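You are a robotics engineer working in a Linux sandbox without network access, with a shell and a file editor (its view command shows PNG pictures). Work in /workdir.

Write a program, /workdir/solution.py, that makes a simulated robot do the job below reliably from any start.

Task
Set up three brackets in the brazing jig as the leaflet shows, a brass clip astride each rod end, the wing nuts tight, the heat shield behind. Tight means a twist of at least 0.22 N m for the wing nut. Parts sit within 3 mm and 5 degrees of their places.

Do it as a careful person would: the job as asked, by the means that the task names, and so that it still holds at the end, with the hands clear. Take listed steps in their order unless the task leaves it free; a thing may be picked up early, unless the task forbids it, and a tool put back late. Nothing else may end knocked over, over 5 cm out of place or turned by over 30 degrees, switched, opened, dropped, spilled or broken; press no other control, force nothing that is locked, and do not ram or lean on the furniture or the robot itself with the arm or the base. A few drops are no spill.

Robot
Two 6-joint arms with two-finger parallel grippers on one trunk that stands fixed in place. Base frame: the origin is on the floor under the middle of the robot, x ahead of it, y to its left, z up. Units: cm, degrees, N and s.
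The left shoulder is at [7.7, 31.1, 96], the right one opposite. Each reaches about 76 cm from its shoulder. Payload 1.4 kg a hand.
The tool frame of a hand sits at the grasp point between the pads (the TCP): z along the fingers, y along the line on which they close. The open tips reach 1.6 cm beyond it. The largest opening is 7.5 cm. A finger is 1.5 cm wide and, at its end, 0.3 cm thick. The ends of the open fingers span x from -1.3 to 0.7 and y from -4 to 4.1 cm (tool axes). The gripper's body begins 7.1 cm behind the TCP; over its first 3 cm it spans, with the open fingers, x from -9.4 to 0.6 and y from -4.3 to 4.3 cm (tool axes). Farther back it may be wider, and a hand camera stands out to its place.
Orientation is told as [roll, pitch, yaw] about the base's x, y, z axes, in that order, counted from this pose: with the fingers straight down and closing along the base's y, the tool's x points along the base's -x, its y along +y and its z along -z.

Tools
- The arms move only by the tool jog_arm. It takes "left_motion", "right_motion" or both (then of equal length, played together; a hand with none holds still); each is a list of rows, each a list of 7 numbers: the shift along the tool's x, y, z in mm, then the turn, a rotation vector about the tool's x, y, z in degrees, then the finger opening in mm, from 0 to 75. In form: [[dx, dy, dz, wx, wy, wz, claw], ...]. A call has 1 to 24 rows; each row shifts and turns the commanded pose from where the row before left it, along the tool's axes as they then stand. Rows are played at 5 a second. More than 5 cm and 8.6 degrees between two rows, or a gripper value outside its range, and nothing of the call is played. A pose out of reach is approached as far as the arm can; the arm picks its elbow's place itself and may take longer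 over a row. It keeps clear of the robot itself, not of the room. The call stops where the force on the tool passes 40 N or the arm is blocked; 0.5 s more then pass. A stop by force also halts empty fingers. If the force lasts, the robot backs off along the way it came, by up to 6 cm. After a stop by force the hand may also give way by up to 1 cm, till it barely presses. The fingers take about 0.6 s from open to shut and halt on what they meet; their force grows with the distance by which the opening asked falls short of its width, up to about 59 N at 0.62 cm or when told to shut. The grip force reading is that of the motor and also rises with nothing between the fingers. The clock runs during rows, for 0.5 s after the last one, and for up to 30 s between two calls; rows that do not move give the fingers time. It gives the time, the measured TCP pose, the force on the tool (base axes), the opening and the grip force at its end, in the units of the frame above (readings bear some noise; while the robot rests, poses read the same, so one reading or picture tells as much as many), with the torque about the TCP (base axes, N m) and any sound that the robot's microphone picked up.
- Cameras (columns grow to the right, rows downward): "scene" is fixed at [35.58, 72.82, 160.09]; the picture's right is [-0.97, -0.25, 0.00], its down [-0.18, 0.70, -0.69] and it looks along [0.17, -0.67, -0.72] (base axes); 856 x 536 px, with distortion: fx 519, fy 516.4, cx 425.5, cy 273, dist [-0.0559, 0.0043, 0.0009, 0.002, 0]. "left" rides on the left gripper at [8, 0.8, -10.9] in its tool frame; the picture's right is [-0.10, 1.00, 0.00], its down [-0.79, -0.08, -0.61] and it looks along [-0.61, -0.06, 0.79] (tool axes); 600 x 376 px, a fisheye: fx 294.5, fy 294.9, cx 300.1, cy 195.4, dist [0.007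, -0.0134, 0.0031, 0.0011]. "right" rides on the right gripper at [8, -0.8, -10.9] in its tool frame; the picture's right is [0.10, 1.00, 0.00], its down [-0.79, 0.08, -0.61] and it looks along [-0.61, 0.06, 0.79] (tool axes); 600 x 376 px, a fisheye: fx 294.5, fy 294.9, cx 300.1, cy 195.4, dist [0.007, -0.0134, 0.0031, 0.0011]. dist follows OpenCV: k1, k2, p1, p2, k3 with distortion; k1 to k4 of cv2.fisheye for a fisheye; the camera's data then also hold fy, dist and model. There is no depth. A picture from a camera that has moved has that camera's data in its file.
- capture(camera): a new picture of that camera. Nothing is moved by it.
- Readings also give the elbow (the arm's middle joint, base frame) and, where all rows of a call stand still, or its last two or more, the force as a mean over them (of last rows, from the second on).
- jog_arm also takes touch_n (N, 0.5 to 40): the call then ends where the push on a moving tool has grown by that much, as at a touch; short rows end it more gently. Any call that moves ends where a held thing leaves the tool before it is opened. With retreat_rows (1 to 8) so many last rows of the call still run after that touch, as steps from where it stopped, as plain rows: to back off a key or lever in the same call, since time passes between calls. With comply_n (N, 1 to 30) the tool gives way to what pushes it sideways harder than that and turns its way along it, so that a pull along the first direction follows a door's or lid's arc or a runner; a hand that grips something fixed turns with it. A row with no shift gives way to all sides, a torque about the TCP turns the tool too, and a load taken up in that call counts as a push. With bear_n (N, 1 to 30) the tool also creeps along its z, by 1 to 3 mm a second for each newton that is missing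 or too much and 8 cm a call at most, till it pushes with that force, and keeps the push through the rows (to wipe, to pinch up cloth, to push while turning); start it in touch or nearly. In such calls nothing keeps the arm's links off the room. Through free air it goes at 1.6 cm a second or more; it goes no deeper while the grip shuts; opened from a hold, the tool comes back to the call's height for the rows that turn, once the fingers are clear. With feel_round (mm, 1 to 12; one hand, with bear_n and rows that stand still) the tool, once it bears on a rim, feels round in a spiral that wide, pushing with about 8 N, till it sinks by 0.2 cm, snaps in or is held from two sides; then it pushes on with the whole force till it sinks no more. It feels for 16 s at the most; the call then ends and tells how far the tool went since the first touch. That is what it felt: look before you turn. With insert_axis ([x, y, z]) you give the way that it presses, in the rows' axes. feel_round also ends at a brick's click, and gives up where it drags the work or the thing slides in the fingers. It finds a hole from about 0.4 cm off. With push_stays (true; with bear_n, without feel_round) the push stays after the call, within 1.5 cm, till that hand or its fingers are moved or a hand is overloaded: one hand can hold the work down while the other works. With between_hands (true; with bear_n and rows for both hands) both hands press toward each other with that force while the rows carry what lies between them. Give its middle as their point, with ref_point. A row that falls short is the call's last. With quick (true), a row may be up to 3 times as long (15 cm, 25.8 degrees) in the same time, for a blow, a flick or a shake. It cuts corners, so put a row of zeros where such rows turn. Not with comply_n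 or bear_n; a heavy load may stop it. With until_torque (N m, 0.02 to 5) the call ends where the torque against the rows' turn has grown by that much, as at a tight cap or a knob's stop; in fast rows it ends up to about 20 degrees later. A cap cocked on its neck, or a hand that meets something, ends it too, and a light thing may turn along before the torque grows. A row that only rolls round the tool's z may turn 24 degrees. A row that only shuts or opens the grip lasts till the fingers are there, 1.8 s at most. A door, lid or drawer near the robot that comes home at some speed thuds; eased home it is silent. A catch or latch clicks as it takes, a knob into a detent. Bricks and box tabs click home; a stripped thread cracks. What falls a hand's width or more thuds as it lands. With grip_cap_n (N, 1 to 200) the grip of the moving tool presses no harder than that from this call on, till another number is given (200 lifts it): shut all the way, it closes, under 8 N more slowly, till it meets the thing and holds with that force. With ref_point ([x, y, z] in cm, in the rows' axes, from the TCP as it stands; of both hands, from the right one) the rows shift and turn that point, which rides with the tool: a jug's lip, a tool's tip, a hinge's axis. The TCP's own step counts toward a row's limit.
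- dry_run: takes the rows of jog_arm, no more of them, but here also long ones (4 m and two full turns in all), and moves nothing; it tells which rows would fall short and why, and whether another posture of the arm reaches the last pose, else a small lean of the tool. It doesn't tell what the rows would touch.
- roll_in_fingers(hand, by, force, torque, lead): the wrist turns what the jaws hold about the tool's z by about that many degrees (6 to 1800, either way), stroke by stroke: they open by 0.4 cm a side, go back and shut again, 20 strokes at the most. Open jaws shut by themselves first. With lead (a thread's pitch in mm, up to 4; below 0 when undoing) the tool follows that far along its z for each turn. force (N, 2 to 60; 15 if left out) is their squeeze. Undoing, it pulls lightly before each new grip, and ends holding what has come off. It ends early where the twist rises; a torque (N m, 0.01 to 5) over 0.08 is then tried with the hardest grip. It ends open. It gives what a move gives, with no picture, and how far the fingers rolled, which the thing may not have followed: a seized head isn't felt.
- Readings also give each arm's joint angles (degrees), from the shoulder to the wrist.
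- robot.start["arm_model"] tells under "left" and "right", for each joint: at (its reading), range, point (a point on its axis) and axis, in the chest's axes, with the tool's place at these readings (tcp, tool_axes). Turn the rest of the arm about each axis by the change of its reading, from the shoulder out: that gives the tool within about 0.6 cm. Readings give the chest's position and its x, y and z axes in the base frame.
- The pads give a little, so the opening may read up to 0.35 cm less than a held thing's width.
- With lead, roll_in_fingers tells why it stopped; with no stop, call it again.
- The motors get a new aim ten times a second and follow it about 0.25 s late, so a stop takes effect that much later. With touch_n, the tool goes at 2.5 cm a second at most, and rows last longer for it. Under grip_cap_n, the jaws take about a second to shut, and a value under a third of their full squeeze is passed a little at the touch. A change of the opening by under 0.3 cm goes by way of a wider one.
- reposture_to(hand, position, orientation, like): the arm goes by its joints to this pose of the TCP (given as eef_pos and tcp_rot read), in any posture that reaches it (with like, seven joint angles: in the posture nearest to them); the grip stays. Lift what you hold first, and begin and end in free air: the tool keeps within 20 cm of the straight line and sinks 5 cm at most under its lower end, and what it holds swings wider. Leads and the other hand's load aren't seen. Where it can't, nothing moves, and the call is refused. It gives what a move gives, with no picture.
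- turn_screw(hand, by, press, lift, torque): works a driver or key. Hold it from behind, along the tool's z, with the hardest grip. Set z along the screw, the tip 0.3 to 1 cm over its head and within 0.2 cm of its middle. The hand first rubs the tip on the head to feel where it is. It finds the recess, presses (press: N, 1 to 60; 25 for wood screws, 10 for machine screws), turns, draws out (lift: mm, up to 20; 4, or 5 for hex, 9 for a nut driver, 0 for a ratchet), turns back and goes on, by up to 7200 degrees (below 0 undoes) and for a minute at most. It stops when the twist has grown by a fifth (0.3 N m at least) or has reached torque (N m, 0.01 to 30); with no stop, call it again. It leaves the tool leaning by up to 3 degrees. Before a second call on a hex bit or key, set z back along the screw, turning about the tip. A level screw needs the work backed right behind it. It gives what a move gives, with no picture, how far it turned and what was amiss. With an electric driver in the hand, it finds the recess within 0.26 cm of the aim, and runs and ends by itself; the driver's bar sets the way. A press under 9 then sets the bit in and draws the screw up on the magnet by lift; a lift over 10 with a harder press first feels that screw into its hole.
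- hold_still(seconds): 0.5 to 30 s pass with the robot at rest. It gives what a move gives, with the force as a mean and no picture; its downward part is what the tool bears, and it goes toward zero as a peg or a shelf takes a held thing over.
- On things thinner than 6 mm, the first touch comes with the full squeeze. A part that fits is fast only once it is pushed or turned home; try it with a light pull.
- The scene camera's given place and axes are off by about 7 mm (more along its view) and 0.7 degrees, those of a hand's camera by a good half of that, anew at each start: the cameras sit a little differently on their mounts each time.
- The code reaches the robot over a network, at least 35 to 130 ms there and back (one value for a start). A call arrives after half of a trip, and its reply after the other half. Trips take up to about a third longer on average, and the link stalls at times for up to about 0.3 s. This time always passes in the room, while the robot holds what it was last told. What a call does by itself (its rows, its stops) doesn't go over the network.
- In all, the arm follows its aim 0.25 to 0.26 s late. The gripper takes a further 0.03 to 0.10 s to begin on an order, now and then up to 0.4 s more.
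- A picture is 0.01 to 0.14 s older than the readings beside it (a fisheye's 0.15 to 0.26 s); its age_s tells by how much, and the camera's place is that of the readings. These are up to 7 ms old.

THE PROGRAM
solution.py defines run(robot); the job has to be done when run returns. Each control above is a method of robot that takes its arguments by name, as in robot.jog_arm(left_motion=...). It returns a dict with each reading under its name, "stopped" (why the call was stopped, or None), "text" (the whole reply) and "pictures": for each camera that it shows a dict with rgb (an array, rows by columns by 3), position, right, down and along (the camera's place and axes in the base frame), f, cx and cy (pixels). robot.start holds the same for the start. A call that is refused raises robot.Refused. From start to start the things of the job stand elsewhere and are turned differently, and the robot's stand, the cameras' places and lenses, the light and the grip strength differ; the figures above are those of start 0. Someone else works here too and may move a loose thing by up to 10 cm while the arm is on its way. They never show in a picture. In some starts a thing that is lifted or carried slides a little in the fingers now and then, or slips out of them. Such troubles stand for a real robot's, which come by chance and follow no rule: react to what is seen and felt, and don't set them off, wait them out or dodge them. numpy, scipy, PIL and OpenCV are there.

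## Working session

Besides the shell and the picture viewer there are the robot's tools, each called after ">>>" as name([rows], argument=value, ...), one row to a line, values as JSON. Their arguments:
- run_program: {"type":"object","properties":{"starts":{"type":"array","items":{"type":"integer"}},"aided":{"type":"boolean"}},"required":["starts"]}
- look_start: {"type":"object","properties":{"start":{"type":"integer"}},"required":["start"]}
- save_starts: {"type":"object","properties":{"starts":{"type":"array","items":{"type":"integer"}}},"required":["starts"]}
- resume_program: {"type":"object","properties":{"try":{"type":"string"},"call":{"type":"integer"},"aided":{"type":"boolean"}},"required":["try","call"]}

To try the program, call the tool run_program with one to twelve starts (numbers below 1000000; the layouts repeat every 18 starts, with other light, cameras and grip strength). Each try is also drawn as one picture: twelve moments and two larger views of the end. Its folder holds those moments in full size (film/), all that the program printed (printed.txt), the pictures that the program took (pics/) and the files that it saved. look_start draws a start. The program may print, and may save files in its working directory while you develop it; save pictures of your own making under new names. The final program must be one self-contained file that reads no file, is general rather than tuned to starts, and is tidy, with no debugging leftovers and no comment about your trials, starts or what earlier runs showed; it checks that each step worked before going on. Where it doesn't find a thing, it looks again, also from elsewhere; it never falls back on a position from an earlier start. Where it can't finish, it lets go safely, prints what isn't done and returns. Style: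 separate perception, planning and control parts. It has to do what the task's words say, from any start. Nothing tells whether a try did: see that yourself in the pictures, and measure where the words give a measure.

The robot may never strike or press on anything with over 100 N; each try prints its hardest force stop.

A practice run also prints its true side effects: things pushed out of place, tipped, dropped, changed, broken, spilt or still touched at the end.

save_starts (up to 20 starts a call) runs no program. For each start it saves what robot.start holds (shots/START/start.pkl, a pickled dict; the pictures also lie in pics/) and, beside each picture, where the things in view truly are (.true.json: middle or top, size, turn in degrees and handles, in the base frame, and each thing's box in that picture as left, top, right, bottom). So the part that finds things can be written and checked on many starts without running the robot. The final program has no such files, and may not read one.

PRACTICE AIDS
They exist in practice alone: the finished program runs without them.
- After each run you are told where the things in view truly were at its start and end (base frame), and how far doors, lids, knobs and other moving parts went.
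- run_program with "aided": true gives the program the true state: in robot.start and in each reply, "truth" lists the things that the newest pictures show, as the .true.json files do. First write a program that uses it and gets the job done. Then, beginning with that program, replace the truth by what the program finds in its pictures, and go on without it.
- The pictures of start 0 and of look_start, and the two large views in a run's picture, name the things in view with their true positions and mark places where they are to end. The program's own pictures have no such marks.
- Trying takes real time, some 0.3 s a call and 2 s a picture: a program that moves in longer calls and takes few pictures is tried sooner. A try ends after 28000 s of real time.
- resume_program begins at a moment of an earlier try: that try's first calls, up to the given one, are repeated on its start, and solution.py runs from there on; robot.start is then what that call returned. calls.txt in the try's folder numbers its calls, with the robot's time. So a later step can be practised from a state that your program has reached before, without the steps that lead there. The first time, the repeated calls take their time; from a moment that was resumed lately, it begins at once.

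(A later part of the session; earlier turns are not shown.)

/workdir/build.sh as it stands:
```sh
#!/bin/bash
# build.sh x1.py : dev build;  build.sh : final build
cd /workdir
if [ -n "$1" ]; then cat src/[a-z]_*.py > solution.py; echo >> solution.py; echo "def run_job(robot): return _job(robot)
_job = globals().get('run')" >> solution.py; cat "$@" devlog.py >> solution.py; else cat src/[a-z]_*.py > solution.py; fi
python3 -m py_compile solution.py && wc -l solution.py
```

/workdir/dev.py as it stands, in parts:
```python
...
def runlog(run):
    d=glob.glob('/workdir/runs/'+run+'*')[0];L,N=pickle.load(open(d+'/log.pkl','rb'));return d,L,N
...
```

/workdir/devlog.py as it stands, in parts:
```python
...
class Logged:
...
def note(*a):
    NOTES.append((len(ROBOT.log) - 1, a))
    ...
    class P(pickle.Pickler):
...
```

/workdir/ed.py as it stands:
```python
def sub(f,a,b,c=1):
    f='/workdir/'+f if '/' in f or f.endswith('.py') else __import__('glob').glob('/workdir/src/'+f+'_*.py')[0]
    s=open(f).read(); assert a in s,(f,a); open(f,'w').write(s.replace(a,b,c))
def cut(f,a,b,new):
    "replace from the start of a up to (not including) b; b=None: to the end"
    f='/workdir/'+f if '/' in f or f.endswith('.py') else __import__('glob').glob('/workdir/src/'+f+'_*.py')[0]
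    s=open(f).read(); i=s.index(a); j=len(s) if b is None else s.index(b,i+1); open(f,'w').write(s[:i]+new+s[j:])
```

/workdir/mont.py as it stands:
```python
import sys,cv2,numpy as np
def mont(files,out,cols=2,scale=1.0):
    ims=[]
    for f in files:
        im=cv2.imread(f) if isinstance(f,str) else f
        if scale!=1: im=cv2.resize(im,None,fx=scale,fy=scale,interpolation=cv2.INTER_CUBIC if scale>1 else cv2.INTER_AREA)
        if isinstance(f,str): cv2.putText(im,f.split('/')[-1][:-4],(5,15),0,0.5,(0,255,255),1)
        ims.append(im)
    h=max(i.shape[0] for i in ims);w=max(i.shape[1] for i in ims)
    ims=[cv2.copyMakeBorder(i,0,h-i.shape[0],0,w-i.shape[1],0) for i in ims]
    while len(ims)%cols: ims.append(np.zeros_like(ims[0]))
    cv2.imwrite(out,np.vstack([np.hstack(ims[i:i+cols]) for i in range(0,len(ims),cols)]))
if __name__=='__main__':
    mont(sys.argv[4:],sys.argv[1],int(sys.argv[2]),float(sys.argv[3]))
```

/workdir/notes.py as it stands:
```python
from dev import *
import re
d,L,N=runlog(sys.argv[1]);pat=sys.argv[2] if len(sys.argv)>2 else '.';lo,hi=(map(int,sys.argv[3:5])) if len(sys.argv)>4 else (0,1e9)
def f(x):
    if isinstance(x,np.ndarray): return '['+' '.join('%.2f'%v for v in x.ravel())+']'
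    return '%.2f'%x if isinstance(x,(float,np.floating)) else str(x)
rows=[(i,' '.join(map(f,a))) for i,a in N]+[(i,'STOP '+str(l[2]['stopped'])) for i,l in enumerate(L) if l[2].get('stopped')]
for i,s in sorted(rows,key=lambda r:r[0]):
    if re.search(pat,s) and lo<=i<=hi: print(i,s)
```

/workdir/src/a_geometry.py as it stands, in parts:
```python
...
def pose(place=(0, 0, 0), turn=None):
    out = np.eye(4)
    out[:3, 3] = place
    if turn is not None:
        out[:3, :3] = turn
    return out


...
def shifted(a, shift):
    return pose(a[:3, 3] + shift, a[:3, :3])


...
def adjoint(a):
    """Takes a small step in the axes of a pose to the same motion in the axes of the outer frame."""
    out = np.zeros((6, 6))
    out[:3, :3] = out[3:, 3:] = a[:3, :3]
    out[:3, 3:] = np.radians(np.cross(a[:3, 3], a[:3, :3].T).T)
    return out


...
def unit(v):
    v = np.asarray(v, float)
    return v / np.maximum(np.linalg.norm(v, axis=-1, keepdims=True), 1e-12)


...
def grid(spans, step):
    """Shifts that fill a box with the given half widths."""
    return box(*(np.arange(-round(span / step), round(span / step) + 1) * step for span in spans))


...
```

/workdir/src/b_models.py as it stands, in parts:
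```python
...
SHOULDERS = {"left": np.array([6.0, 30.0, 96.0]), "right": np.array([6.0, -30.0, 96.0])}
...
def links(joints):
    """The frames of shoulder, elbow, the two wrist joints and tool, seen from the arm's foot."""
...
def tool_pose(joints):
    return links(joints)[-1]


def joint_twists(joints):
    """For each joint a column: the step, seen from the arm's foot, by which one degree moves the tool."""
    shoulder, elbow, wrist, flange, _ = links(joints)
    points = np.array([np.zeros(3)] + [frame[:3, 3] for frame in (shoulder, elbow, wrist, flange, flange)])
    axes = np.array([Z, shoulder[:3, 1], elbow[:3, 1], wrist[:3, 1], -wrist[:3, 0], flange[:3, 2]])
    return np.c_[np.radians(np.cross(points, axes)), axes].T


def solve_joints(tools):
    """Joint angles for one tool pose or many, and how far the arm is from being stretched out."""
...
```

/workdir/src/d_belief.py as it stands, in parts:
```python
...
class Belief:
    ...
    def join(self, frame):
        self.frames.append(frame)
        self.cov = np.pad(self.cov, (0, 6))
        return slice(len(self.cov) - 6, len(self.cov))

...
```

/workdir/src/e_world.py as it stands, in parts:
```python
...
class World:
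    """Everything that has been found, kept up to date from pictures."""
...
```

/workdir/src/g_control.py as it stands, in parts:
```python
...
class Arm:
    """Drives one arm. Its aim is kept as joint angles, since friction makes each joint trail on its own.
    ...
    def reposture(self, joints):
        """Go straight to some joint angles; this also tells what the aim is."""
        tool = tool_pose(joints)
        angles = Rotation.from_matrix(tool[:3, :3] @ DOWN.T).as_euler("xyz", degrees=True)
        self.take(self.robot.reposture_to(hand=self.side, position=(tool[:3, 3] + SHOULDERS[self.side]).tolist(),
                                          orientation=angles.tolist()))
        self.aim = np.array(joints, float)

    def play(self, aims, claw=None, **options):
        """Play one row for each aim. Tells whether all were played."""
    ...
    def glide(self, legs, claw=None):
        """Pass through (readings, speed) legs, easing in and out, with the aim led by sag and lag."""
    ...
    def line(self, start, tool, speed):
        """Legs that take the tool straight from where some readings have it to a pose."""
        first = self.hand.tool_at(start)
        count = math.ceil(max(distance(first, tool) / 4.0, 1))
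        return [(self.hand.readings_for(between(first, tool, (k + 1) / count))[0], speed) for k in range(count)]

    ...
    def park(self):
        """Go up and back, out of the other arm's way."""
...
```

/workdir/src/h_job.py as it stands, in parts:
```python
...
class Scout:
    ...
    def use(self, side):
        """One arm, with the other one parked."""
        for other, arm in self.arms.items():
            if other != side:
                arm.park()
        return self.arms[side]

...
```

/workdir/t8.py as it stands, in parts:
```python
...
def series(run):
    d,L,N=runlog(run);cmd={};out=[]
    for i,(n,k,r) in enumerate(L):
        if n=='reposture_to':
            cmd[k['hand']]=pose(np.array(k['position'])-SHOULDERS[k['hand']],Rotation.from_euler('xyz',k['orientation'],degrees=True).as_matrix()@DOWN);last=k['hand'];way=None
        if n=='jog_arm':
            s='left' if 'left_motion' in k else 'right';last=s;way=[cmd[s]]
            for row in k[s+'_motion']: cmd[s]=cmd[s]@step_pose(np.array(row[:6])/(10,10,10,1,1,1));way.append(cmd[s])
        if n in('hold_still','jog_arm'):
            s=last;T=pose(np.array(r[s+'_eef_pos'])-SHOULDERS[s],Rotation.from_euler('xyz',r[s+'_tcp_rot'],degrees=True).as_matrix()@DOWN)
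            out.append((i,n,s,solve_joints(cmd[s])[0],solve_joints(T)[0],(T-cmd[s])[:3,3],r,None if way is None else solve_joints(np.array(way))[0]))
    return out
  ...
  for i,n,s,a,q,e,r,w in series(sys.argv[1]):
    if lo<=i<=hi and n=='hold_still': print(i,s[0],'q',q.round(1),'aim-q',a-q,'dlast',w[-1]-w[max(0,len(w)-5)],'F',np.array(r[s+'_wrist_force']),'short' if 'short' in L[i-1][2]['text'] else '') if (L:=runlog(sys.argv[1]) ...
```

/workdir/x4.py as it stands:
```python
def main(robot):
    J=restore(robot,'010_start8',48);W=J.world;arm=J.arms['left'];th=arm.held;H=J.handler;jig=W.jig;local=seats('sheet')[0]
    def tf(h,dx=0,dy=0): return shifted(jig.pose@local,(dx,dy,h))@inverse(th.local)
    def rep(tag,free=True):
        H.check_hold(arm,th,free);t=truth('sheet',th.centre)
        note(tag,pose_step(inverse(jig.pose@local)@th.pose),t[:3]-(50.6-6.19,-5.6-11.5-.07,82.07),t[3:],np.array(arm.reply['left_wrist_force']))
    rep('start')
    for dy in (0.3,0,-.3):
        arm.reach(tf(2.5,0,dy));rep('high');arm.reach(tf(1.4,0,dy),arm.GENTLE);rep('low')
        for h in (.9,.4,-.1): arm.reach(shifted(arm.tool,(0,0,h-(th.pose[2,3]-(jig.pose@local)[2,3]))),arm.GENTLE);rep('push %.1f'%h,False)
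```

```bash
cd /workdir && python3 notes.py 011 'start|high|low|push' | cut -c1-130; python3 -c "
from dev import *
d,L,N=runlog('011');print([t for t in L[2][2]['truth'] if 'sheet' in t['name']], set(t['name'] for t in L[2][2]['truth']))"
```

```text
2 start [-0.39 0.14 2.76 0.34 0.13 0.25] [-0.41 -0.13 2.73] [-88.00 0.00] [-0.30 0.10 0.60]
5 high [-0.00 0.23 2.59 0.13 -0.07 0.70] [-0.01 0.07 2.53] [-88.00 0.00] [-7.20 5.40 0.50]
8 low [0.08 0.39 1.18 0.41 0.36 1.00] [0.09 0.27 1.13] [-88.00 1.00] [0.50 -1.00 2.10]
11 push 0.9 [0.08 0.34 1.04 0.26 0.33 1.03] [0.09 0.27 1.03] [-88.00 0.00] [-1.00 -0.20 1.90]
14 push 0.4 [0.04 0.20 0.65 -0.27 0.46 0.86] [0.09 0.17 0.63] [-88.00 0.00] [-1.70 0.30 2.30]
17 push -0.1 [-0.03 0.01 0.33 -1.32 0.71 0.21] [-0.01 -0.03 0.33] [-89.00 1.00] [-0.40 0.10 3.80]
20 high [-0.14 0.29 1.56 0.38 0.61 0.03] [-0.11 0.27 1.53] [-89.00 1.00] [0.50 1.10 -4.40]
23 low [0.06 0.00 1.70 -0.21 -0.19 0.11] [0.09 -0.03 1.63] [-89.00 0.00] [-0.10 1.60 -2.30]
26 push 0.9 [0.21 -0.16 1.54 -0.59 -0.69 0.11] [0.19 -0.23 1.53] [-89.00 1.00] [0.90 0.50 2.00]
29 push 0.4 [0.37 -0.33 1.01 -0.84 -1.00 0.17] [0.39 -0.33 1.03] [-89.00 1.00] [-0.30 1.30 3.60]
32 push -0.1 [0.63 -0.61 1.00 -0.37 -1.75 0.22] [0.69 -0.63 1.03] [-89.00 2.00] [-2.40 0.80 6.70]
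35 high [0.07 -0.40 2.61 0.25 -0.36 0.18] [0.09 -0.43 2.53] [-89.00 1.00] [9.30 -7.80 -1.80]
38 low [-0.16 -0.42 1.96 -0.29 -0.04 -0.12] [-0.21 -0.43 1.93] [-90.00 0.00] [-0.80 -0.80 0.50]
41 push 0.9 [-0.11 -0.65 0.98 -0.63 -0.22 -0.42] [-0.11 -0.63 0.93] [-90.00 1.00] [-9.70 8.80 2.10]
44 push 0.4 [-0.02 -1.03 0.93 -0.70 -0.16 -0.74] [-0.01 -1.03 0.93] [-90.00 1.00] [-1.50 1.70 7.50]
47 push -0.1 [0.15 -1.89 0.97 -1.87 -0.56 -1.58] [0.19 -1.93 1.03] [-91.00 2.00] [2.10 0.50 8.90]
[{'name': 'sheet offcut', 'centre': [44.0, -17.3, 84.8], 'size': [9.8, 4.8, 0.2], 'yaw': -88.0, 'tilt': 0, 'foot_top_z': [84.7, 84.9]}, {'name': 'sheet offcut', 'centre': [44.5, 33.6, 75.9], 'size': [9.8, 4.8, 0.2], 'yaw': -93.0, 'tilt': 0, 'foot_top_z': [75.8, 76.0]}, {'name': 'sheet offcut', 'centre': [52.5, 33.7, 75.9], 'size': [9.8, 4.8, 0.2], 'yaw': -89.0, 'tilt': 0, 'foot_top_z': [75.8, 76.0]}] {'sheet offcut', 'bent rod', 'clamp strap', 'brass clip', 'heat shield'}
```

```bash
cd /workdir && cat > t9.py <<'EOF'
from t8 import *
import matplotlib;matplotlib.use('Agg');import matplotlib.pyplot as plt
R=[]
for run in('010_start0','010_start8','009_start3','009_start9','009_start2','009_start16'):
    prev={};S=series(run);bad=False
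    for i,n,s,a,q,e,r,w in S:
        if r['stopped']: bad=True
        if n=='hold_still' and not bad:
            T=tool_pose(q);Jm=adjoint(pose(-T[:3,3]))@joint_twists(q)
            tau=np.degrees(Jm[:3].T@np.array(r[s+'_wrist_force']))/100+Jm[3:].T@np.array(r[s+'_moment'])
            dl=np.zeros(6)
            for j in range(6):
                for k in range(len(w)-1,-1,-1):
                    if abs(w[-1,j]-w[k,j])>1.5: dl[j]=np.sign(w[-1,j]-w[k,j]);break
            R.append(np.r_[q,a-q,tau,dl,e])
R=np.array(R);pickle.dump(R,open('ctl.pkl','wb'));print(R.shape)
f,ax=plt.subplots(2,6,figsize=(20,7))
for j in range(6):
    ax[0,j].scatter(R[:,6+j],R[:,12+j],c=R[:,2],s=8,cmap='jet',vmin=20,vmax=80);ax[0,j].set_xlim(-2,2);ax[0,j].grid();ax[0,j].set_title('J%d tau vs aim-q'%(j+1))
    ax[1,j].scatter(R[:,2],R[:,12+j],c=R[:,18+j],s=8,cmap='coolwarm');ax[1,j].grid();ax[1,j].set_title('tau vs elbow, by sense')
plt.tight_layout();plt.savefig('v/a.png',dpi=85)
EOF
python3 t9.py 2>&1 | tail -3
```

```text
    import matplotlib;matplotlib.use('Agg');import matplotlib.pyplot as plt
    ^^^^^^^^^^^^^^^^^
ModuleNotFoundError: No module named 'matplotlib'
```

```bash
cd /workdir && cat >> dev.py <<'EOF'
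def scatter(x,y,c=None,title='',xl=None,yl=None,W=300,H=260):
    x,y=np.asarray(x,float),np.asarray(y,float);xl=xl or np.percentile(x,[.5,99.5]);yl=yl or np.percentile(y,[1,99])
    im=np.full((H,W,3),255,np.uint8);P=lambda a,b:(int(15+(a-xl[0])/(xl[1]-xl[0])*(W-30)),int(H-20-(b-yl[0])/(yl[1]-yl[0])*(H-45)))
    cv2.line(im,P(xl[0],0),P(xl[1],0),(190,)*3);cv2.line(im,P(0,yl[0]),P(0,yl[1]),(190,)*3)
    c=np.zeros(len(x)) if c is None else np.asarray(c,float);col=cv2.applyColorMap((np.clip(c,0,1)*255).astype(np.uint8)[None],cv2.COLORMAP_JET)[0]
    for a,b,k in zip(x,y,col): cv2.circle(im,P(a,b),2,k.tolist(),-1)
    cv2.putText(im,'%s y %.2f..%.2f'%(title,*yl),(3,14),0,.42,(0,0,0));cv2.putText(im,'x %.1f..%.1f'%tuple(xl),(3,H-4),0,.42,(0,0,0));return im
EOF
python3 - <<'EOF'
from ed import *
sub('t9.py',"import matplotlib;matplotlib.use('Agg');import matplotlib.pyplot as plt\n",'')
cut('t9.py','f,ax=',None,'''ims=[scatter(R[:,6+j],R[:,12+j],(R[:,2]-20)/60,'J%d tau/aim-q'%(j+1),(-2,2)) for j in range(6)]
ims+=[scatter(R[:,2],R[:,12+j],R[:,18+j]*.4+.5,'tau/elbow') for j in range(6)]
ims+=[scatter(R[:,2],R[:,6+j],R[:,18+j]*.4+.5,'aim-q/elbow',yl=(-1.5,1.5)) for j in range(6)]
mont(ims,'v/a.png',6)
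''')
EOF
python3 t9.py 2>&1 | tail -3
```

```text
(303, 27)
```

View /workdir/v/a.png

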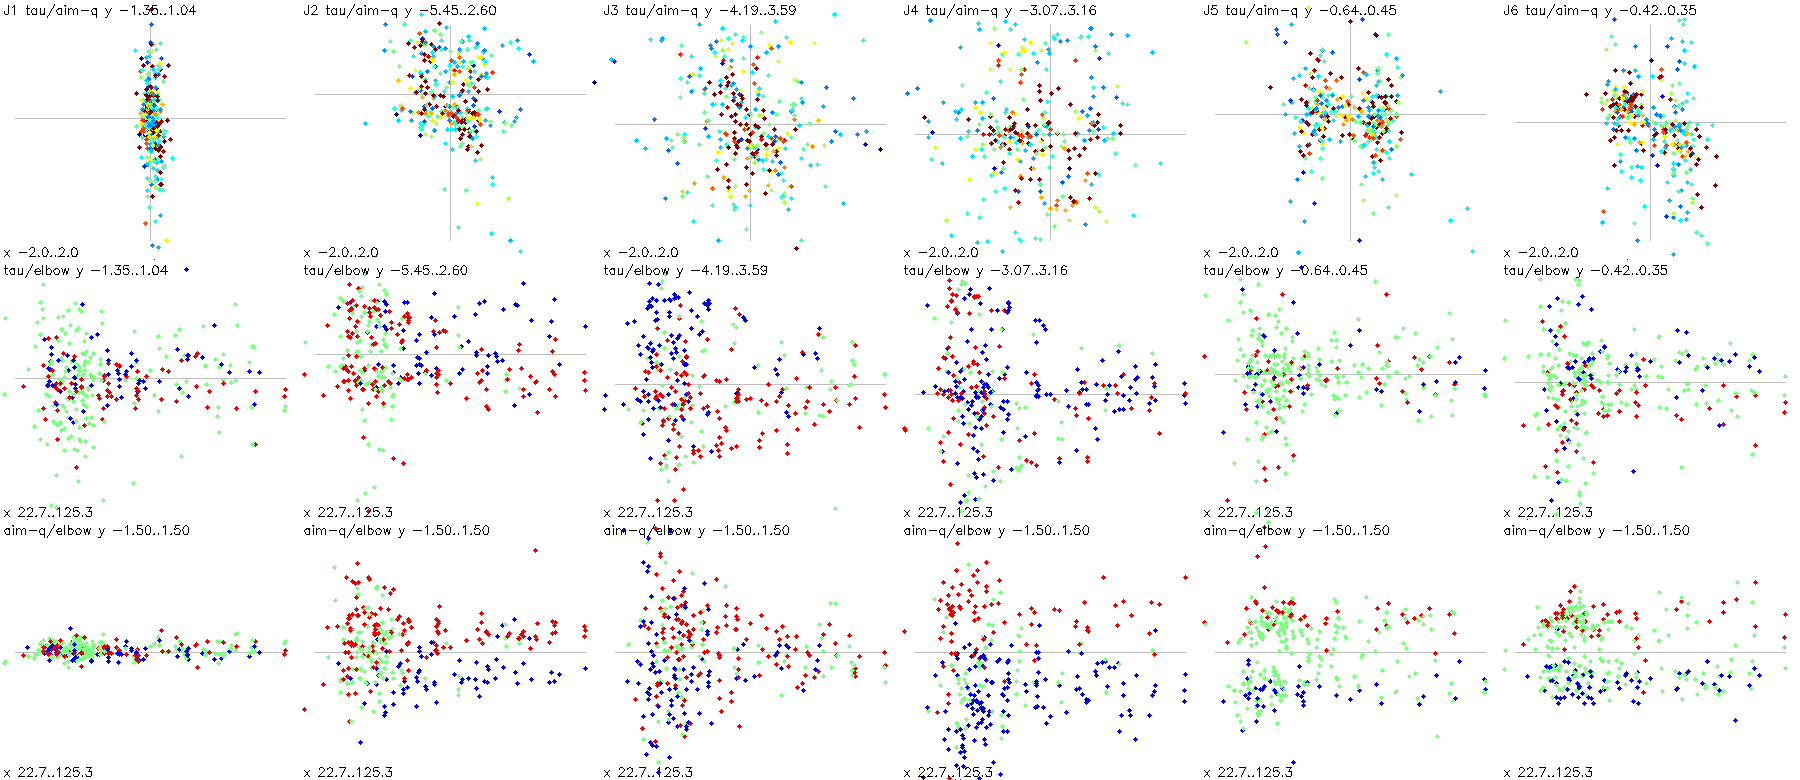

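```bash
cd /workdir && cat > x5.py <<'EOF'
def main(robot):
    W=World(robot.start);A={s:Arm(robot,W,s) for s in SHOULDERS}
    for a in A.values(): a.park()
    a=A['left'];q0=np.array([-20,56,38,58,-30,40.]);a.glide([(q0,1.)]);a.reposture(q0)
    def jr(r): j=r['left_joint angles'];return np.array([-j[0],j[1],j[3],j[4],j[5]-90,j[6]])
    for tag,d,st in (('j2',(0,1,0,0,0,0),.25),('j3',(0,0,1,0,0,0),.25),('j4',(0,0,0,1,0,0),.5),('j5',(0,0,0,0,1,0),.5),('self',(0,-.5,1,-.5,0,0),.7)):
        for k in (1,2,3,4,5,6,5,4,3,2,1,0,-1,0,1):
            a.play([q0+k*st*np.array(d)]*3);note(tag,k*st,jr(a.reply)-q0,a.readings-q0)
        a.play([q0]*2)
EOF
./build.sh x5.py
```

```text
1755 solution.py
```

>>> run_program(starts=[8])

```text
start 8: the program ran to its end; ended at 101 s after 84 calls; force stops 0; side effects: none; picture: runs/012_start8/film.png
truly, at the start (base frame, cm): sheet offcut middle [36.5, 33.6, 75.9], turned -88.0 degrees; bent rod middle [57.3, -30.9, 76.2], turned -93.0 degrees; clamp strap middle [45.3, -48.4, 75.6], turned 123.0 degrees; brass clip middle [37.1, 24.3, 75.3], turned -90.0 degrees; brass clip middle [37.1, 19.5, 75.3], turned -97.0 degrees; sheet offcut middle [44.5, 33.6, 75.9], turned -93.0 degrees; bent rod middle [56.7, -39.1, 76.2], turned -96.0 degrees; clamp strap middle [36.8, -8.6, 74.7], turned -72.0 degrees; brass clip middle [44.6, 24.3, 75.3], turned -83.0 degrees; brass clip middle [44.6, 19.5, 75.3], turned -90.0 degrees; sheet offcut middle [52.5, 33.7, 75.9], turned -89.0 degrees; bent rod middle [56.2, -47.3, 76.2], turned -92.0 degrees; clamp strap middle [43.1, -55.8, 74.7], turned -158.0 degrees; brass clip middle [52.1, 24.4, 75.3], turned -76.0 degrees; brass clip middle [52.1, 19.6, 75.3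], turned -83.0 degrees; heat shield middle [61.0, 28.6, 78.7], turned -90.0 degrees
truly, at the end (base frame, cm): sheet offcut middle [36.5, 33.6, 75.9], turned -88.0 degrees; bent rod middle [57.3, -30.9, 76.2], turned -93.0 degrees; clamp strap middle [45.3, -48.4, 75.6], turned 123.0 degrees; brass clip middle [37.1, 24.3, 75.3], turned -90.0 degrees; brass clip middle [37.1, 19.5, 75.3], turned -97.0 degrees; sheet offcut middle [44.5, 33.6, 75.9], turned -93.0 degrees; bent rod middle [56.7, -39.1, 76.2], turned -96.0 degrees; clamp strap middle [36.8, -8.6, 74.7], turned -72.0 degrees; brass clip middle [44.6, 24.3, 75.3], turned -83.0 degrees; brass clip middle [44.6, 19.5, 75.3], turned -90.0 degrees; sheet offcut middle [52.5, 33.7, 75.9], turned -89.0 degrees; bent rod middle [56.2, -47.3, 76.2], turned -92.0 degrees; clamp strap middle [43.1, -55.8, 74.7], turned -158.0 degrees; brass clip middle [52.1, 24.4, 75.3], turned -76.0 degrees; brass clip middle [52.1, 19.6, 75.3], turned -83.0 degrees; heat shield middle [61.0, 28.6, 78.7], turned -90.0 degrees
real 96 cpu 0 calls 85
```

```bash
cd /workdir && python3 -c "
from dev import *
d,L,N=runlog('012')
for tag in ('j2','j3','j4','j5','self'):
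    R=[a for i,a in N if a[0]==tag];print(tag,'cmd',np.array([a[1] for a in R]))
    for j in ((1,2,3) if tag!='j5' else (3,4,5)): print('   q%d'%(j+1),np.array([a[2][j] for a in R]).round(1))
print(np.std([a[2]-a[3] for i,a in N],0),np.mean([a[2]-a[3] for i,a in N],0))
"
```

```text
j2 cmd [ 0.25  0.5   0.75  1.    1.25  1.5   1.25  1.    0.75  0.5   0.25  0.   -0.25  0.    0.25]
   q2 [ 0.1 -0.5  0.5  0.6  1.1  0.9  1.2  1.1  0.6  0.7  0.1  0.4 -0.3  0.6  0.1]
   q3 [-0.1  1.5  0.   0.3 -0.2  0.6 -0.1 -0.1  1.   0.3  0.8 -0.1  0.9 -1.3  0. ]
   q4 [ 0.2 -0.5  0.1  0.   0.3 -0.1  0.3  0.2 -0.2 -0.1 -0.3  0.  -0.4  0.5  0. ]
j3 cmd [ 0.25  0.5   0.75  1.    1.25  1.5   1.25  1.    0.75  0.5   0.25  0.   -0.25  0.    0.25]
   q2 [-0.1 -0.1 -0.1 -0.4 -0.2  1.1  0.8  1.1  1.   0.1  0.5  0.4 -0.2 -0.1  0.5]
   q3 [ 0.7  0.7  0.7  1.6  1.1 -1.3 -0.5 -1.1 -1.   0.9 -0.4 -0.2  0.8  0.5 -1. ]
   q4 [-0.2 -0.2 -0.2 -0.6 -0.3  1.1  0.8  1.1  1.   0.1  0.6  0.5 -0.1  0.   0.6]
j4 cmd [ 0.5  1.   1.5  2.   2.5  3.   2.5  2.   1.5  1.   0.5  0.  -0.5  0.   0.5]
   q2 [-0.5 -0.3 -0.2 -0.3  0.1  0.1  0.   0.1 -0.3  0.3  0.5  0.2  0.2  0.  -0.4]
   q3 [ 1.4  1.1  0.4  0.7 -0.2 -0.1  0.3  0.1  0.8 -0.4 -1.  -0.3 -0.3  0.3  1.1]
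   q4 [-0.4 -0.1  1.1  1.   2.   2.5  2.3  2.4  1.6  1.9  1.9  0.9  0.5  0.1 -0.3]
j5 cmd [ 0.5  1.   1.5  2.   2.5  3.   2.5  2.   1.5  1.   0.5  0.  -0.5  0.   0.5]
   q4 [ 0.3 -0.5 -0.2 -0.3 -0.4 -0.4 -0.1  0.2 -0.2 -0.1  0.2  0.1 -0.1  0.2  0.6]
   q5 [-0.1  0.4  1.1  1.6  1.6  2.2  2.2  2.2  1.8  1.5  1.1  0.4  0.2  0.2  0.2]
   q6 [-80. -80. -80. -80. -80. -80. -80. -80. -80. -80. -80. -80. -80. -80. -80.]
self cmd [ 0.7  1.4  2.1  2.8  3.5  4.2  3.5  2.8  2.1  1.4  0.7  0.  -0.7  0.   0.7]
   q2 [ 0.1 -0.2 -0.6 -0.9 -1.6 -1.6 -1.6 -1.3 -0.9 -0.8 -0.2 -0.4  0.   0.  -0.2]
   q3 [-0.3  0.3  1.3  2.1  3.5  3.5  3.5  3.   1.8  1.5  0.   0.3 -0.6 -0.6 -0.1]
   q4 [ 0.3  0.  -0.4 -0.7 -1.1 -1.1 -1.1 -0.9 -0.5 -0.4  0.2  0.   0.4  0.4  0.2]
[0.03 0.09 0.17 0.12 0.04 0.04] [  0.    -0.01   0.02  -0.     0.02 -79.99]
```

```bash
cd /workdir && python3 -c "
from t8 import *
S=[s for s in series('012') if s[1]=='jog_arm'][1:]
E=[]
for i,n,s,a,q,e,r,w in S:
    A,Q=links(a),links(q);d=Q[2][:3,3]-A[2][:3,3];u=unit(A[2][:3,3]-A[0][:3,3]);t=unit(np.cross(Z,u));v=np.cross(u,t)
    E.append([d@u,d@t,d@v,e@u,e@t,e@v,(q-a)[1:4].sum(),(q-a)[4],(q-a)[5]])
E=np.array(E)
for k,nm in enumerate('wrad wtan wvert trad ttan tvert pitch q5 q6'.split()): print(nm,'%.3f'%E[:,k].std(),' '.join('%3.0f'%(x*100) for x in E[:47,k]))
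print(S[5][6]['text'][:60], [runlog('012')[1][k][1] for k in (6,)])
"
```

```text
wrad 0.083   5 -15  -1  -1  -1  -8   3   4 -13  -4  -8   2  -7  15   1  10  -4  -4  -1  -3   2  25  15  19  18  -5   5   2 -11  -4  15  -5 -16 -14  -5  -5   1   0  -2  -1  -7   3   6   3   5  -2  -9
wtan 0.045   2   2   2  -0   3   2   5   5  -3   1  -2  -2  -2  12  13   0   4   4  -4   1   0   1  -0   9   9  -5  -5  -4   5   2   3   8   6  -1  -5  -1   4   3   5   3   5   5   9   6   7   7  12
wvert 0.152  20  27  26  22  28  25   5  -5 -28 -28 -23 -28 -35   5  11  -6 -12  -1   8  12  22  20   4  -7 -15 -25 -21 -27 -26 -14  13  -9 -17 -17  -2  -8  -3  -7  -8 -10 -10  -5  -3  -2  -4 -10 -10
trad 0.183   8 -15  10   2   9  -6  -5  -6 -36 -22 -24 -12 -27  25   8  14  -9   3  12  12  28  48  24  19   6 -27 -15 -24 -39 -23  23 -16 -16   2   4  18  25  22  -3 -20 -33 -28 -27 -26 -29 -16  -2
ttan 0.079  -1  -1  -2  -4   1  -1   2   1  -7  -2  -5  -5  -7  10   9  -4   0   1  -6  -2  -3  -2  -3   8   6  -8  -8  -7   3  -2  -1   7   2  -4  -8  -2   1   0   5   0   3   3   7   4   4   4  10
tvert 0.144  21  28  27  23  28  26   7  -3 -26 -26 -21 -26 -32   5  12  -4 -10  -0   8  13  22  20   5  -6 -13 -23 -19 -25 -24 -12  14  -8 -15 -16  -1  -9  -4  -8  -8  -7  -8  -2   0   0  -2  -8  -9
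pitch 0.363  -7  -2 -27  -8 -25  -5  22  25  56  43  37  32  48 -22 -15 -11  13 -17 -33 -37 -62 -57 -22   4  34  51  46  60  69  48 -18  27   2 -38 -22 -59 -58 -51   3  49  65  77  83  72  84  34 -12
q5 0.255 -12 -13 -13 -14  -8  -9 -11 -18 -10 -15 -12 -11 -18 -16 -20 -13 -17 -13  -7 -14 -13 -15 -11 -11 -15  -8  -7 -11 -10 -13 -16  -7 -18 -13  -6  -5 -13 -13  -2 -13  -7 -13 -12  -8 -14 -14 -17
q6 0.040  -1  -2  -3   0  -8  -5  -1   5  -8   3   1   2  -2   5  -2  -8   3  -7  -3   4   3   3  -2  -1   9  -7  -6  -2  -9  -3   3  -7  -4   2  -3  -1   3   4  -1   4  -2  -2  -4  -3  -4  -4   3
clock: 14.5
left_eef_pos: [57.01, 5.18, 91.75]
left_tcp_rot: [{'left_motion': [[1.607065017953495, -0.016228375607880707, 1.767678788785183, 0.13916759980660917, 0.16585348704223982, -0.12500000000000555, 75.0], [0.0, 0.0, 0.0, 0.0, 0.0, 0.0, 75.0], [0.0, 0.0, 0.0, 0.0, 0.0, 0.0, 75.0]]}]
```

```bash
cd /workdir && cat > x5.py <<'EOF'
def main(robot):
    W=World(robot.start);A={s:Arm(robot,W,s) for s in SHOULDERS}
    for a in A.values(): a.park()
    a=A['left'];q0=np.array([-20,56,38,58,-30,40.]);a.glide([(q0,1.)]);a.reposture(q0)
    def jr(r): j=r['left_joint angles'];return np.array([-j[0],j[1],j[3],j[4],j[5]-90,-j[6]])
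    T=tool_pose(q0)
    def q(dz): return solve_joints(shifted(T,dz*Z))[0]
    def rec(tag): note(tag,jr(a.reply)-a.aim,(tool_pose(a.readings)-tool_pose(a.aim))[:3,3],a.reply['clock'])
    for k in range(8): a.play([q0]*2);rec('zero')
    for k in range(8): a.play([q(-.003*(k+1))]);rec('tiny1')
    for k in range(8): a.play([q(-.03-.003*(k+j/8)) for j in range(8)]);rec('tiny8')
    for k in range(10): a.play([q(-.2*(k+1))]);rec('down1')
    for k in range(10): a.play([q(-2-.2*(k+(j+1)/4)) for j in range(4)]);rec('down4')
    a.play([q(-2),q(0),q(1),q(0)])
    for k in range(10): a.play([q(-.2*(k+1))],touch_n=30);rec('touch')
    for k in range(10): a.play([q(-2-.2*(k+1))],comply_n=30);rec('comply')
    for k in range(6): a.reposture(q(-4-.2*k));rec('repos')
EOF
./build.sh x5.py
```

```text
1763 solution.py
```

>>> resume_program(try="012_start8", call=2)

```text
start 8: the program ran to its end; ended at 2 s after 0 calls; force stops 0; side effects: none; picture: runs/013_start8/film.png
truly, at the start (base frame, cm): sheet offcut middle [36.5, 33.6, 75.9], turned -88.0 degrees; bent rod middle [57.3, -30.9, 76.2], turned -93.0 degrees; clamp strap middle [45.3, -48.4, 75.6], turned 123.0 degrees; brass clip middle [37.1, 24.3, 75.3], turned -90.0 degrees; brass clip middle [37.1, 19.5, 75.3], turned -97.0 degrees; sheet offcut middle [44.5, 33.6, 75.9], turned -93.0 degrees; bent rod middle [56.7, -39.1, 76.2], turned -96.0 degrees; clamp strap middle [36.8, -8.6, 74.7], turned -72.0 degrees; brass clip middle [44.6, 24.3, 75.3], turned -83.0 degrees; brass clip middle [44.6, 19.5, 75.3], turned -90.0 degrees; sheet offcut middle [52.5, 33.7, 75.9], turned -89.0 degrees; bent rod middle [56.2, -47.3, 76.2], turned -92.0 degrees; clamp strap middle [43.1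, -55.8, 74.7], turned -158.0 degrees; brass clip middle [52.1, 24.4, 75.3], turned -76.0 degrees; brass clip middle [52.1, 19.6, 75.3], turned -83.0 degrees; heat shield middle [61.0, 28.6, 78.7], turned -90.0 degrees
truly, at the end (base frame, cm): sheet offcut middle [36.5, 33.6, 75.9], turned -88.0 degrees; bent rod middle [57.3, -30.9, 76.2], turned -93.0 degrees; clamp strap middle [45.3, -48.4, 75.6], turned 123.0 degrees; brass clip middle [37.1, 24.3, 75.3], turned -90.0 degrees; brass clip middle [37.1, 19.5, 75.3], turned -97.0 degrees; sheet offcut middle [44.5, 33.6, 75.9], turned -93.0 degrees; bent rod middle [56.7, -39.1, 76.2], turned -96.0 degrees; clamp strap middle [36.8, -8.6, 74.7], turned -72.0 degrees; brass clip middle [44.6, 24.3, 75.3], turned -83.0 degrees; brass clip middle [44.6, 19.5, 75.3], turned -90.0 degrees; sheet offcut middle [52.5, 33.7, 75.9], turned -89.0 degrees; bent rod middle [56.2, -47.3, 76.2], turned -92.0 degrees; clamp strap middle [43.1, -55.8, 74.7], turned -158.0 degrees; brass clip middle [52.1, 24.4, 75.3], turned -76.0 degrees; heat shield middle [61.0, 28.6, 78.7], turned -90.0 degrees; wing nut middle [37.4, -30.3, 75.9], turned -94.0 degrees
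Traceback (most recent call last):
  File "solution.py", line 1759, in run
    try: main(ROBOT)
         ~~~~^^^^^^^
  File "solution.py", line 1697, in main
    W=World(robot.start);A={s:Arm(robot,W,s) for s in SHOULDERS}
  File "solution.py", line 906, in __init__
    self.hands = {side: Hand(self.belief, self.floor, side, start) for side in SHOULDERS}
                        ~~~~^^^^^^^^^^^^^^^^^^^^^^^^^^^^^^^^^^^^^^
  File "solution.py", line 796, in __init__
    mount = inverse(self.tool.pose) @ Picture(start["pictures"][side]).told
                                              ~~~~~~~~~~~~~~~~~^^^^^^
KeyError: 'left'
real 0 cpu 0 calls 1
```

>>> run_program(starts=[8])

```text
start 8: the program ran to its end; ended at 83 s after 75 calls; force stops 0; side effects: none; picture: runs/014_start8/film.png
truly, at the start (base frame, cm): sheet offcut middle [36.5, 33.6, 75.9], turned -88.0 degrees; bent rod middle [57.3, -30.9, 76.2], turned -93.0 degrees; clamp strap middle [45.3, -48.4, 75.6], turned 123.0 degrees; brass clip middle [37.1, 24.3, 75.3], turned -90.0 degrees; brass clip middle [37.1, 19.5, 75.3], turned -97.0 degrees; sheet offcut middle [44.5, 33.6, 75.9], turned -93.0 degrees; bent rod middle [56.7, -39.1, 76.2], turned -96.0 degrees; clamp strap middle [36.8, -8.6, 74.7], turned -72.0 degrees; brass clip middle [44.6, 24.3, 75.3], turned -83.0 degrees; brass clip middle [44.6, 19.5, 75.3], turned -90.0 degrees; sheet offcut middle [52.5, 33.7, 75.9], turned -89.0 degrees; bent rod middle [56.2, -47.3, 76.2], turned -92.0 degrees; clamp strap middle [43.1, -55.8, 74.7], turned -158.0 degrees; brass clip middle [52.1, 24.4, 75.3], turned -76.0 degrees; brass clip middle [52.1, 19.6, 75.3], turned -83.0 degrees; heat shield middle [61.0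, 28.6, 78.7], turned -90.0 degrees
truly, at the end (base frame, cm): sheet offcut middle [36.5, 33.6, 75.9], turned -88.0 degrees; bent rod middle [57.3, -30.9, 76.2], turned -93.0 degrees; clamp strap middle [45.3, -48.4, 75.6], turned 123.0 degrees; brass clip middle [37.1, 24.3, 75.3], turned -90.0 degrees; brass clip middle [37.1, 19.5, 75.3], turned -97.0 degrees; sheet offcut middle [44.5, 33.6, 75.9], turned -93.0 degrees; bent rod middle [56.7, -39.1, 76.2], turned -96.0 degrees; clamp strap middle [36.8, -8.6, 74.7], turned -72.0 degrees; brass clip middle [44.6, 24.3, 75.3], turned -83.0 degrees; brass clip middle [44.6, 19.5, 75.3], turned -90.0 degrees; sheet offcut middle [52.5, 33.7, 75.9], turned -89.0 degrees; bent rod middle [56.2, -47.3, 76.2], turned -92.0 degrees; clamp strap middle [43.1, -55.8, 74.7], turned -158.0 degrees; brass clip middle [52.1, 24.4, 75.3], turned -76.0 degrees; brass clip middle [52.1, 19.6, 75.3], turned -83.0 degrees; heat shield middle [61.0, 28.6, 78.7], turned -90.0 degrees
real 103 cpu 0 calls 76
```

```bash
cd /workdir && python3 -c "
from dev import *
d,L,N=runlog('014')
for tag in ('zero','tiny1','tiny8','down1','down4','touch','comply','repos'):
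    R=[a for i,a in N if a[0]==tag]
    if not R: continue
    print(tag,'dt %.1f'%((R[-1][3]-R[0][3])/(len(R)-1)),' | '.join('q%d '%(j+1)+' '.join('%.1f'%a[1][j] for a in R) for j in (2,3)));print('     ',' | '.join('xyz'[j]+' '+' '.join('%.0f'%(a[2][j]*100) for a in R) for j in range(3)))
"
```

```text
zero dt 1.0 q3 0.4 0.4 0.4 0.4 0.4 0.4 0.4 0.4 | q4 -0.1 -0.1 -0.1 -0.1 -0.1 -0.1 -0.1 -0.1
      x -9 -10 -10 -10 -10 -8 -8 -8 | y -3 -3 -3 -3 -3 -3 -3 -3 | z 9 8 7 7 6 4 4 3
tiny1 dt 0.8 q3 0.4 0.4 0.5 0.5 0.4 0.4 0.4 0.4 | q4 -0.1 -0.1 -0.1 -0.1 -0.1 -0.0 -0.0 -0.0
      x -8 -8 -9 -9 -9 -9 -9 -9 | y -3 -3 -3 -3 -3 -3 -3 -3 | z 2 3 3 2 3 3 2 3
tiny8 dt 2.2 q3 0.4 0.4 0.3 0.3 0.3 0.3 0.3 0.3 | q4 0.0 0.0 0.0 0.0 0.0 0.0 0.1 0.1
      x -9 -9 -12 -12 -12 -12 -12 -12 | y -3 -3 -3 -3 -3 -3 -3 -3 | z 2 3 3 3 3 3 3 3
down1 dt 0.8 q3 0.6 -0.0 -0.3 0.1 0.3 0.0 0.1 0.3 0.2 0.6 | q4 0.1 0.6 0.7 0.6 0.5 0.7 0.6 0.5 0.5 0.3
      x -19 -20 -19 -22 -24 -22 -19 -21 -17 -23 | y 5 4 -2 5 8 7 4 11 7 8 | z 9 19 29 31 25 40 31 26 35 23
down4 dt 1.4 q3 -0.1 -0.4 -0.1 -0.4 -0.6 -0.1 -0.5 0.4 -0.3 0.2 | q4 0.7 0.9 0.7 0.8 0.8 0.7 0.9 0.4 0.9 0.6
      x -19 -14 -18 -18 -12 -20 -15 -29 -19 -27 | y 0 2 1 -1 -5 8 -3 -2 -1 0 | z 37 38 22 32 38 26 42 10 29 30
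touch dt 0.8 q3 0.0 0.6 0.3 -0.1 0.7 0.4 -0.0 0.1 0.6 0.8 | q4 0.4 0.4 0.4 0.6 0.3 0.4 0.6 0.4 0.3 0.3
      x -21 -30 -25 -24 -29 -26 -21 -19 -27 -32 | y 0 4 -1 -3 3 1 -2 -3 2 5 | z 9 -2 13 28 16 24 37 33 26 22
comply dt 0.8 q3 0.3 0.2 0.3 0.3 0.1 0.6 0.3 0.3 0.3 0.2 | q4 0.5 0.5 0.5 0.4 0.6 0.3 0.5 0.5 0.5 0.6
      x -25 -19 -23 -26 -22 -28 -21 -23 -25 -21 | y 2 2 5 4 0 5 -2 2 1 10 | z 35 30 33 26 37 26 31 35 34 37
repos dt 0.8 q3 0.1 0.3 0.0 0.4 0.0 0.4 | q4 0.5 0.4 0.4 0.4 0.6 0.4
      x -19 -20 -13 -22 -16 -22 | y 5 4 -4 6 -1 5 | z 28 24 28 25 33 28
```

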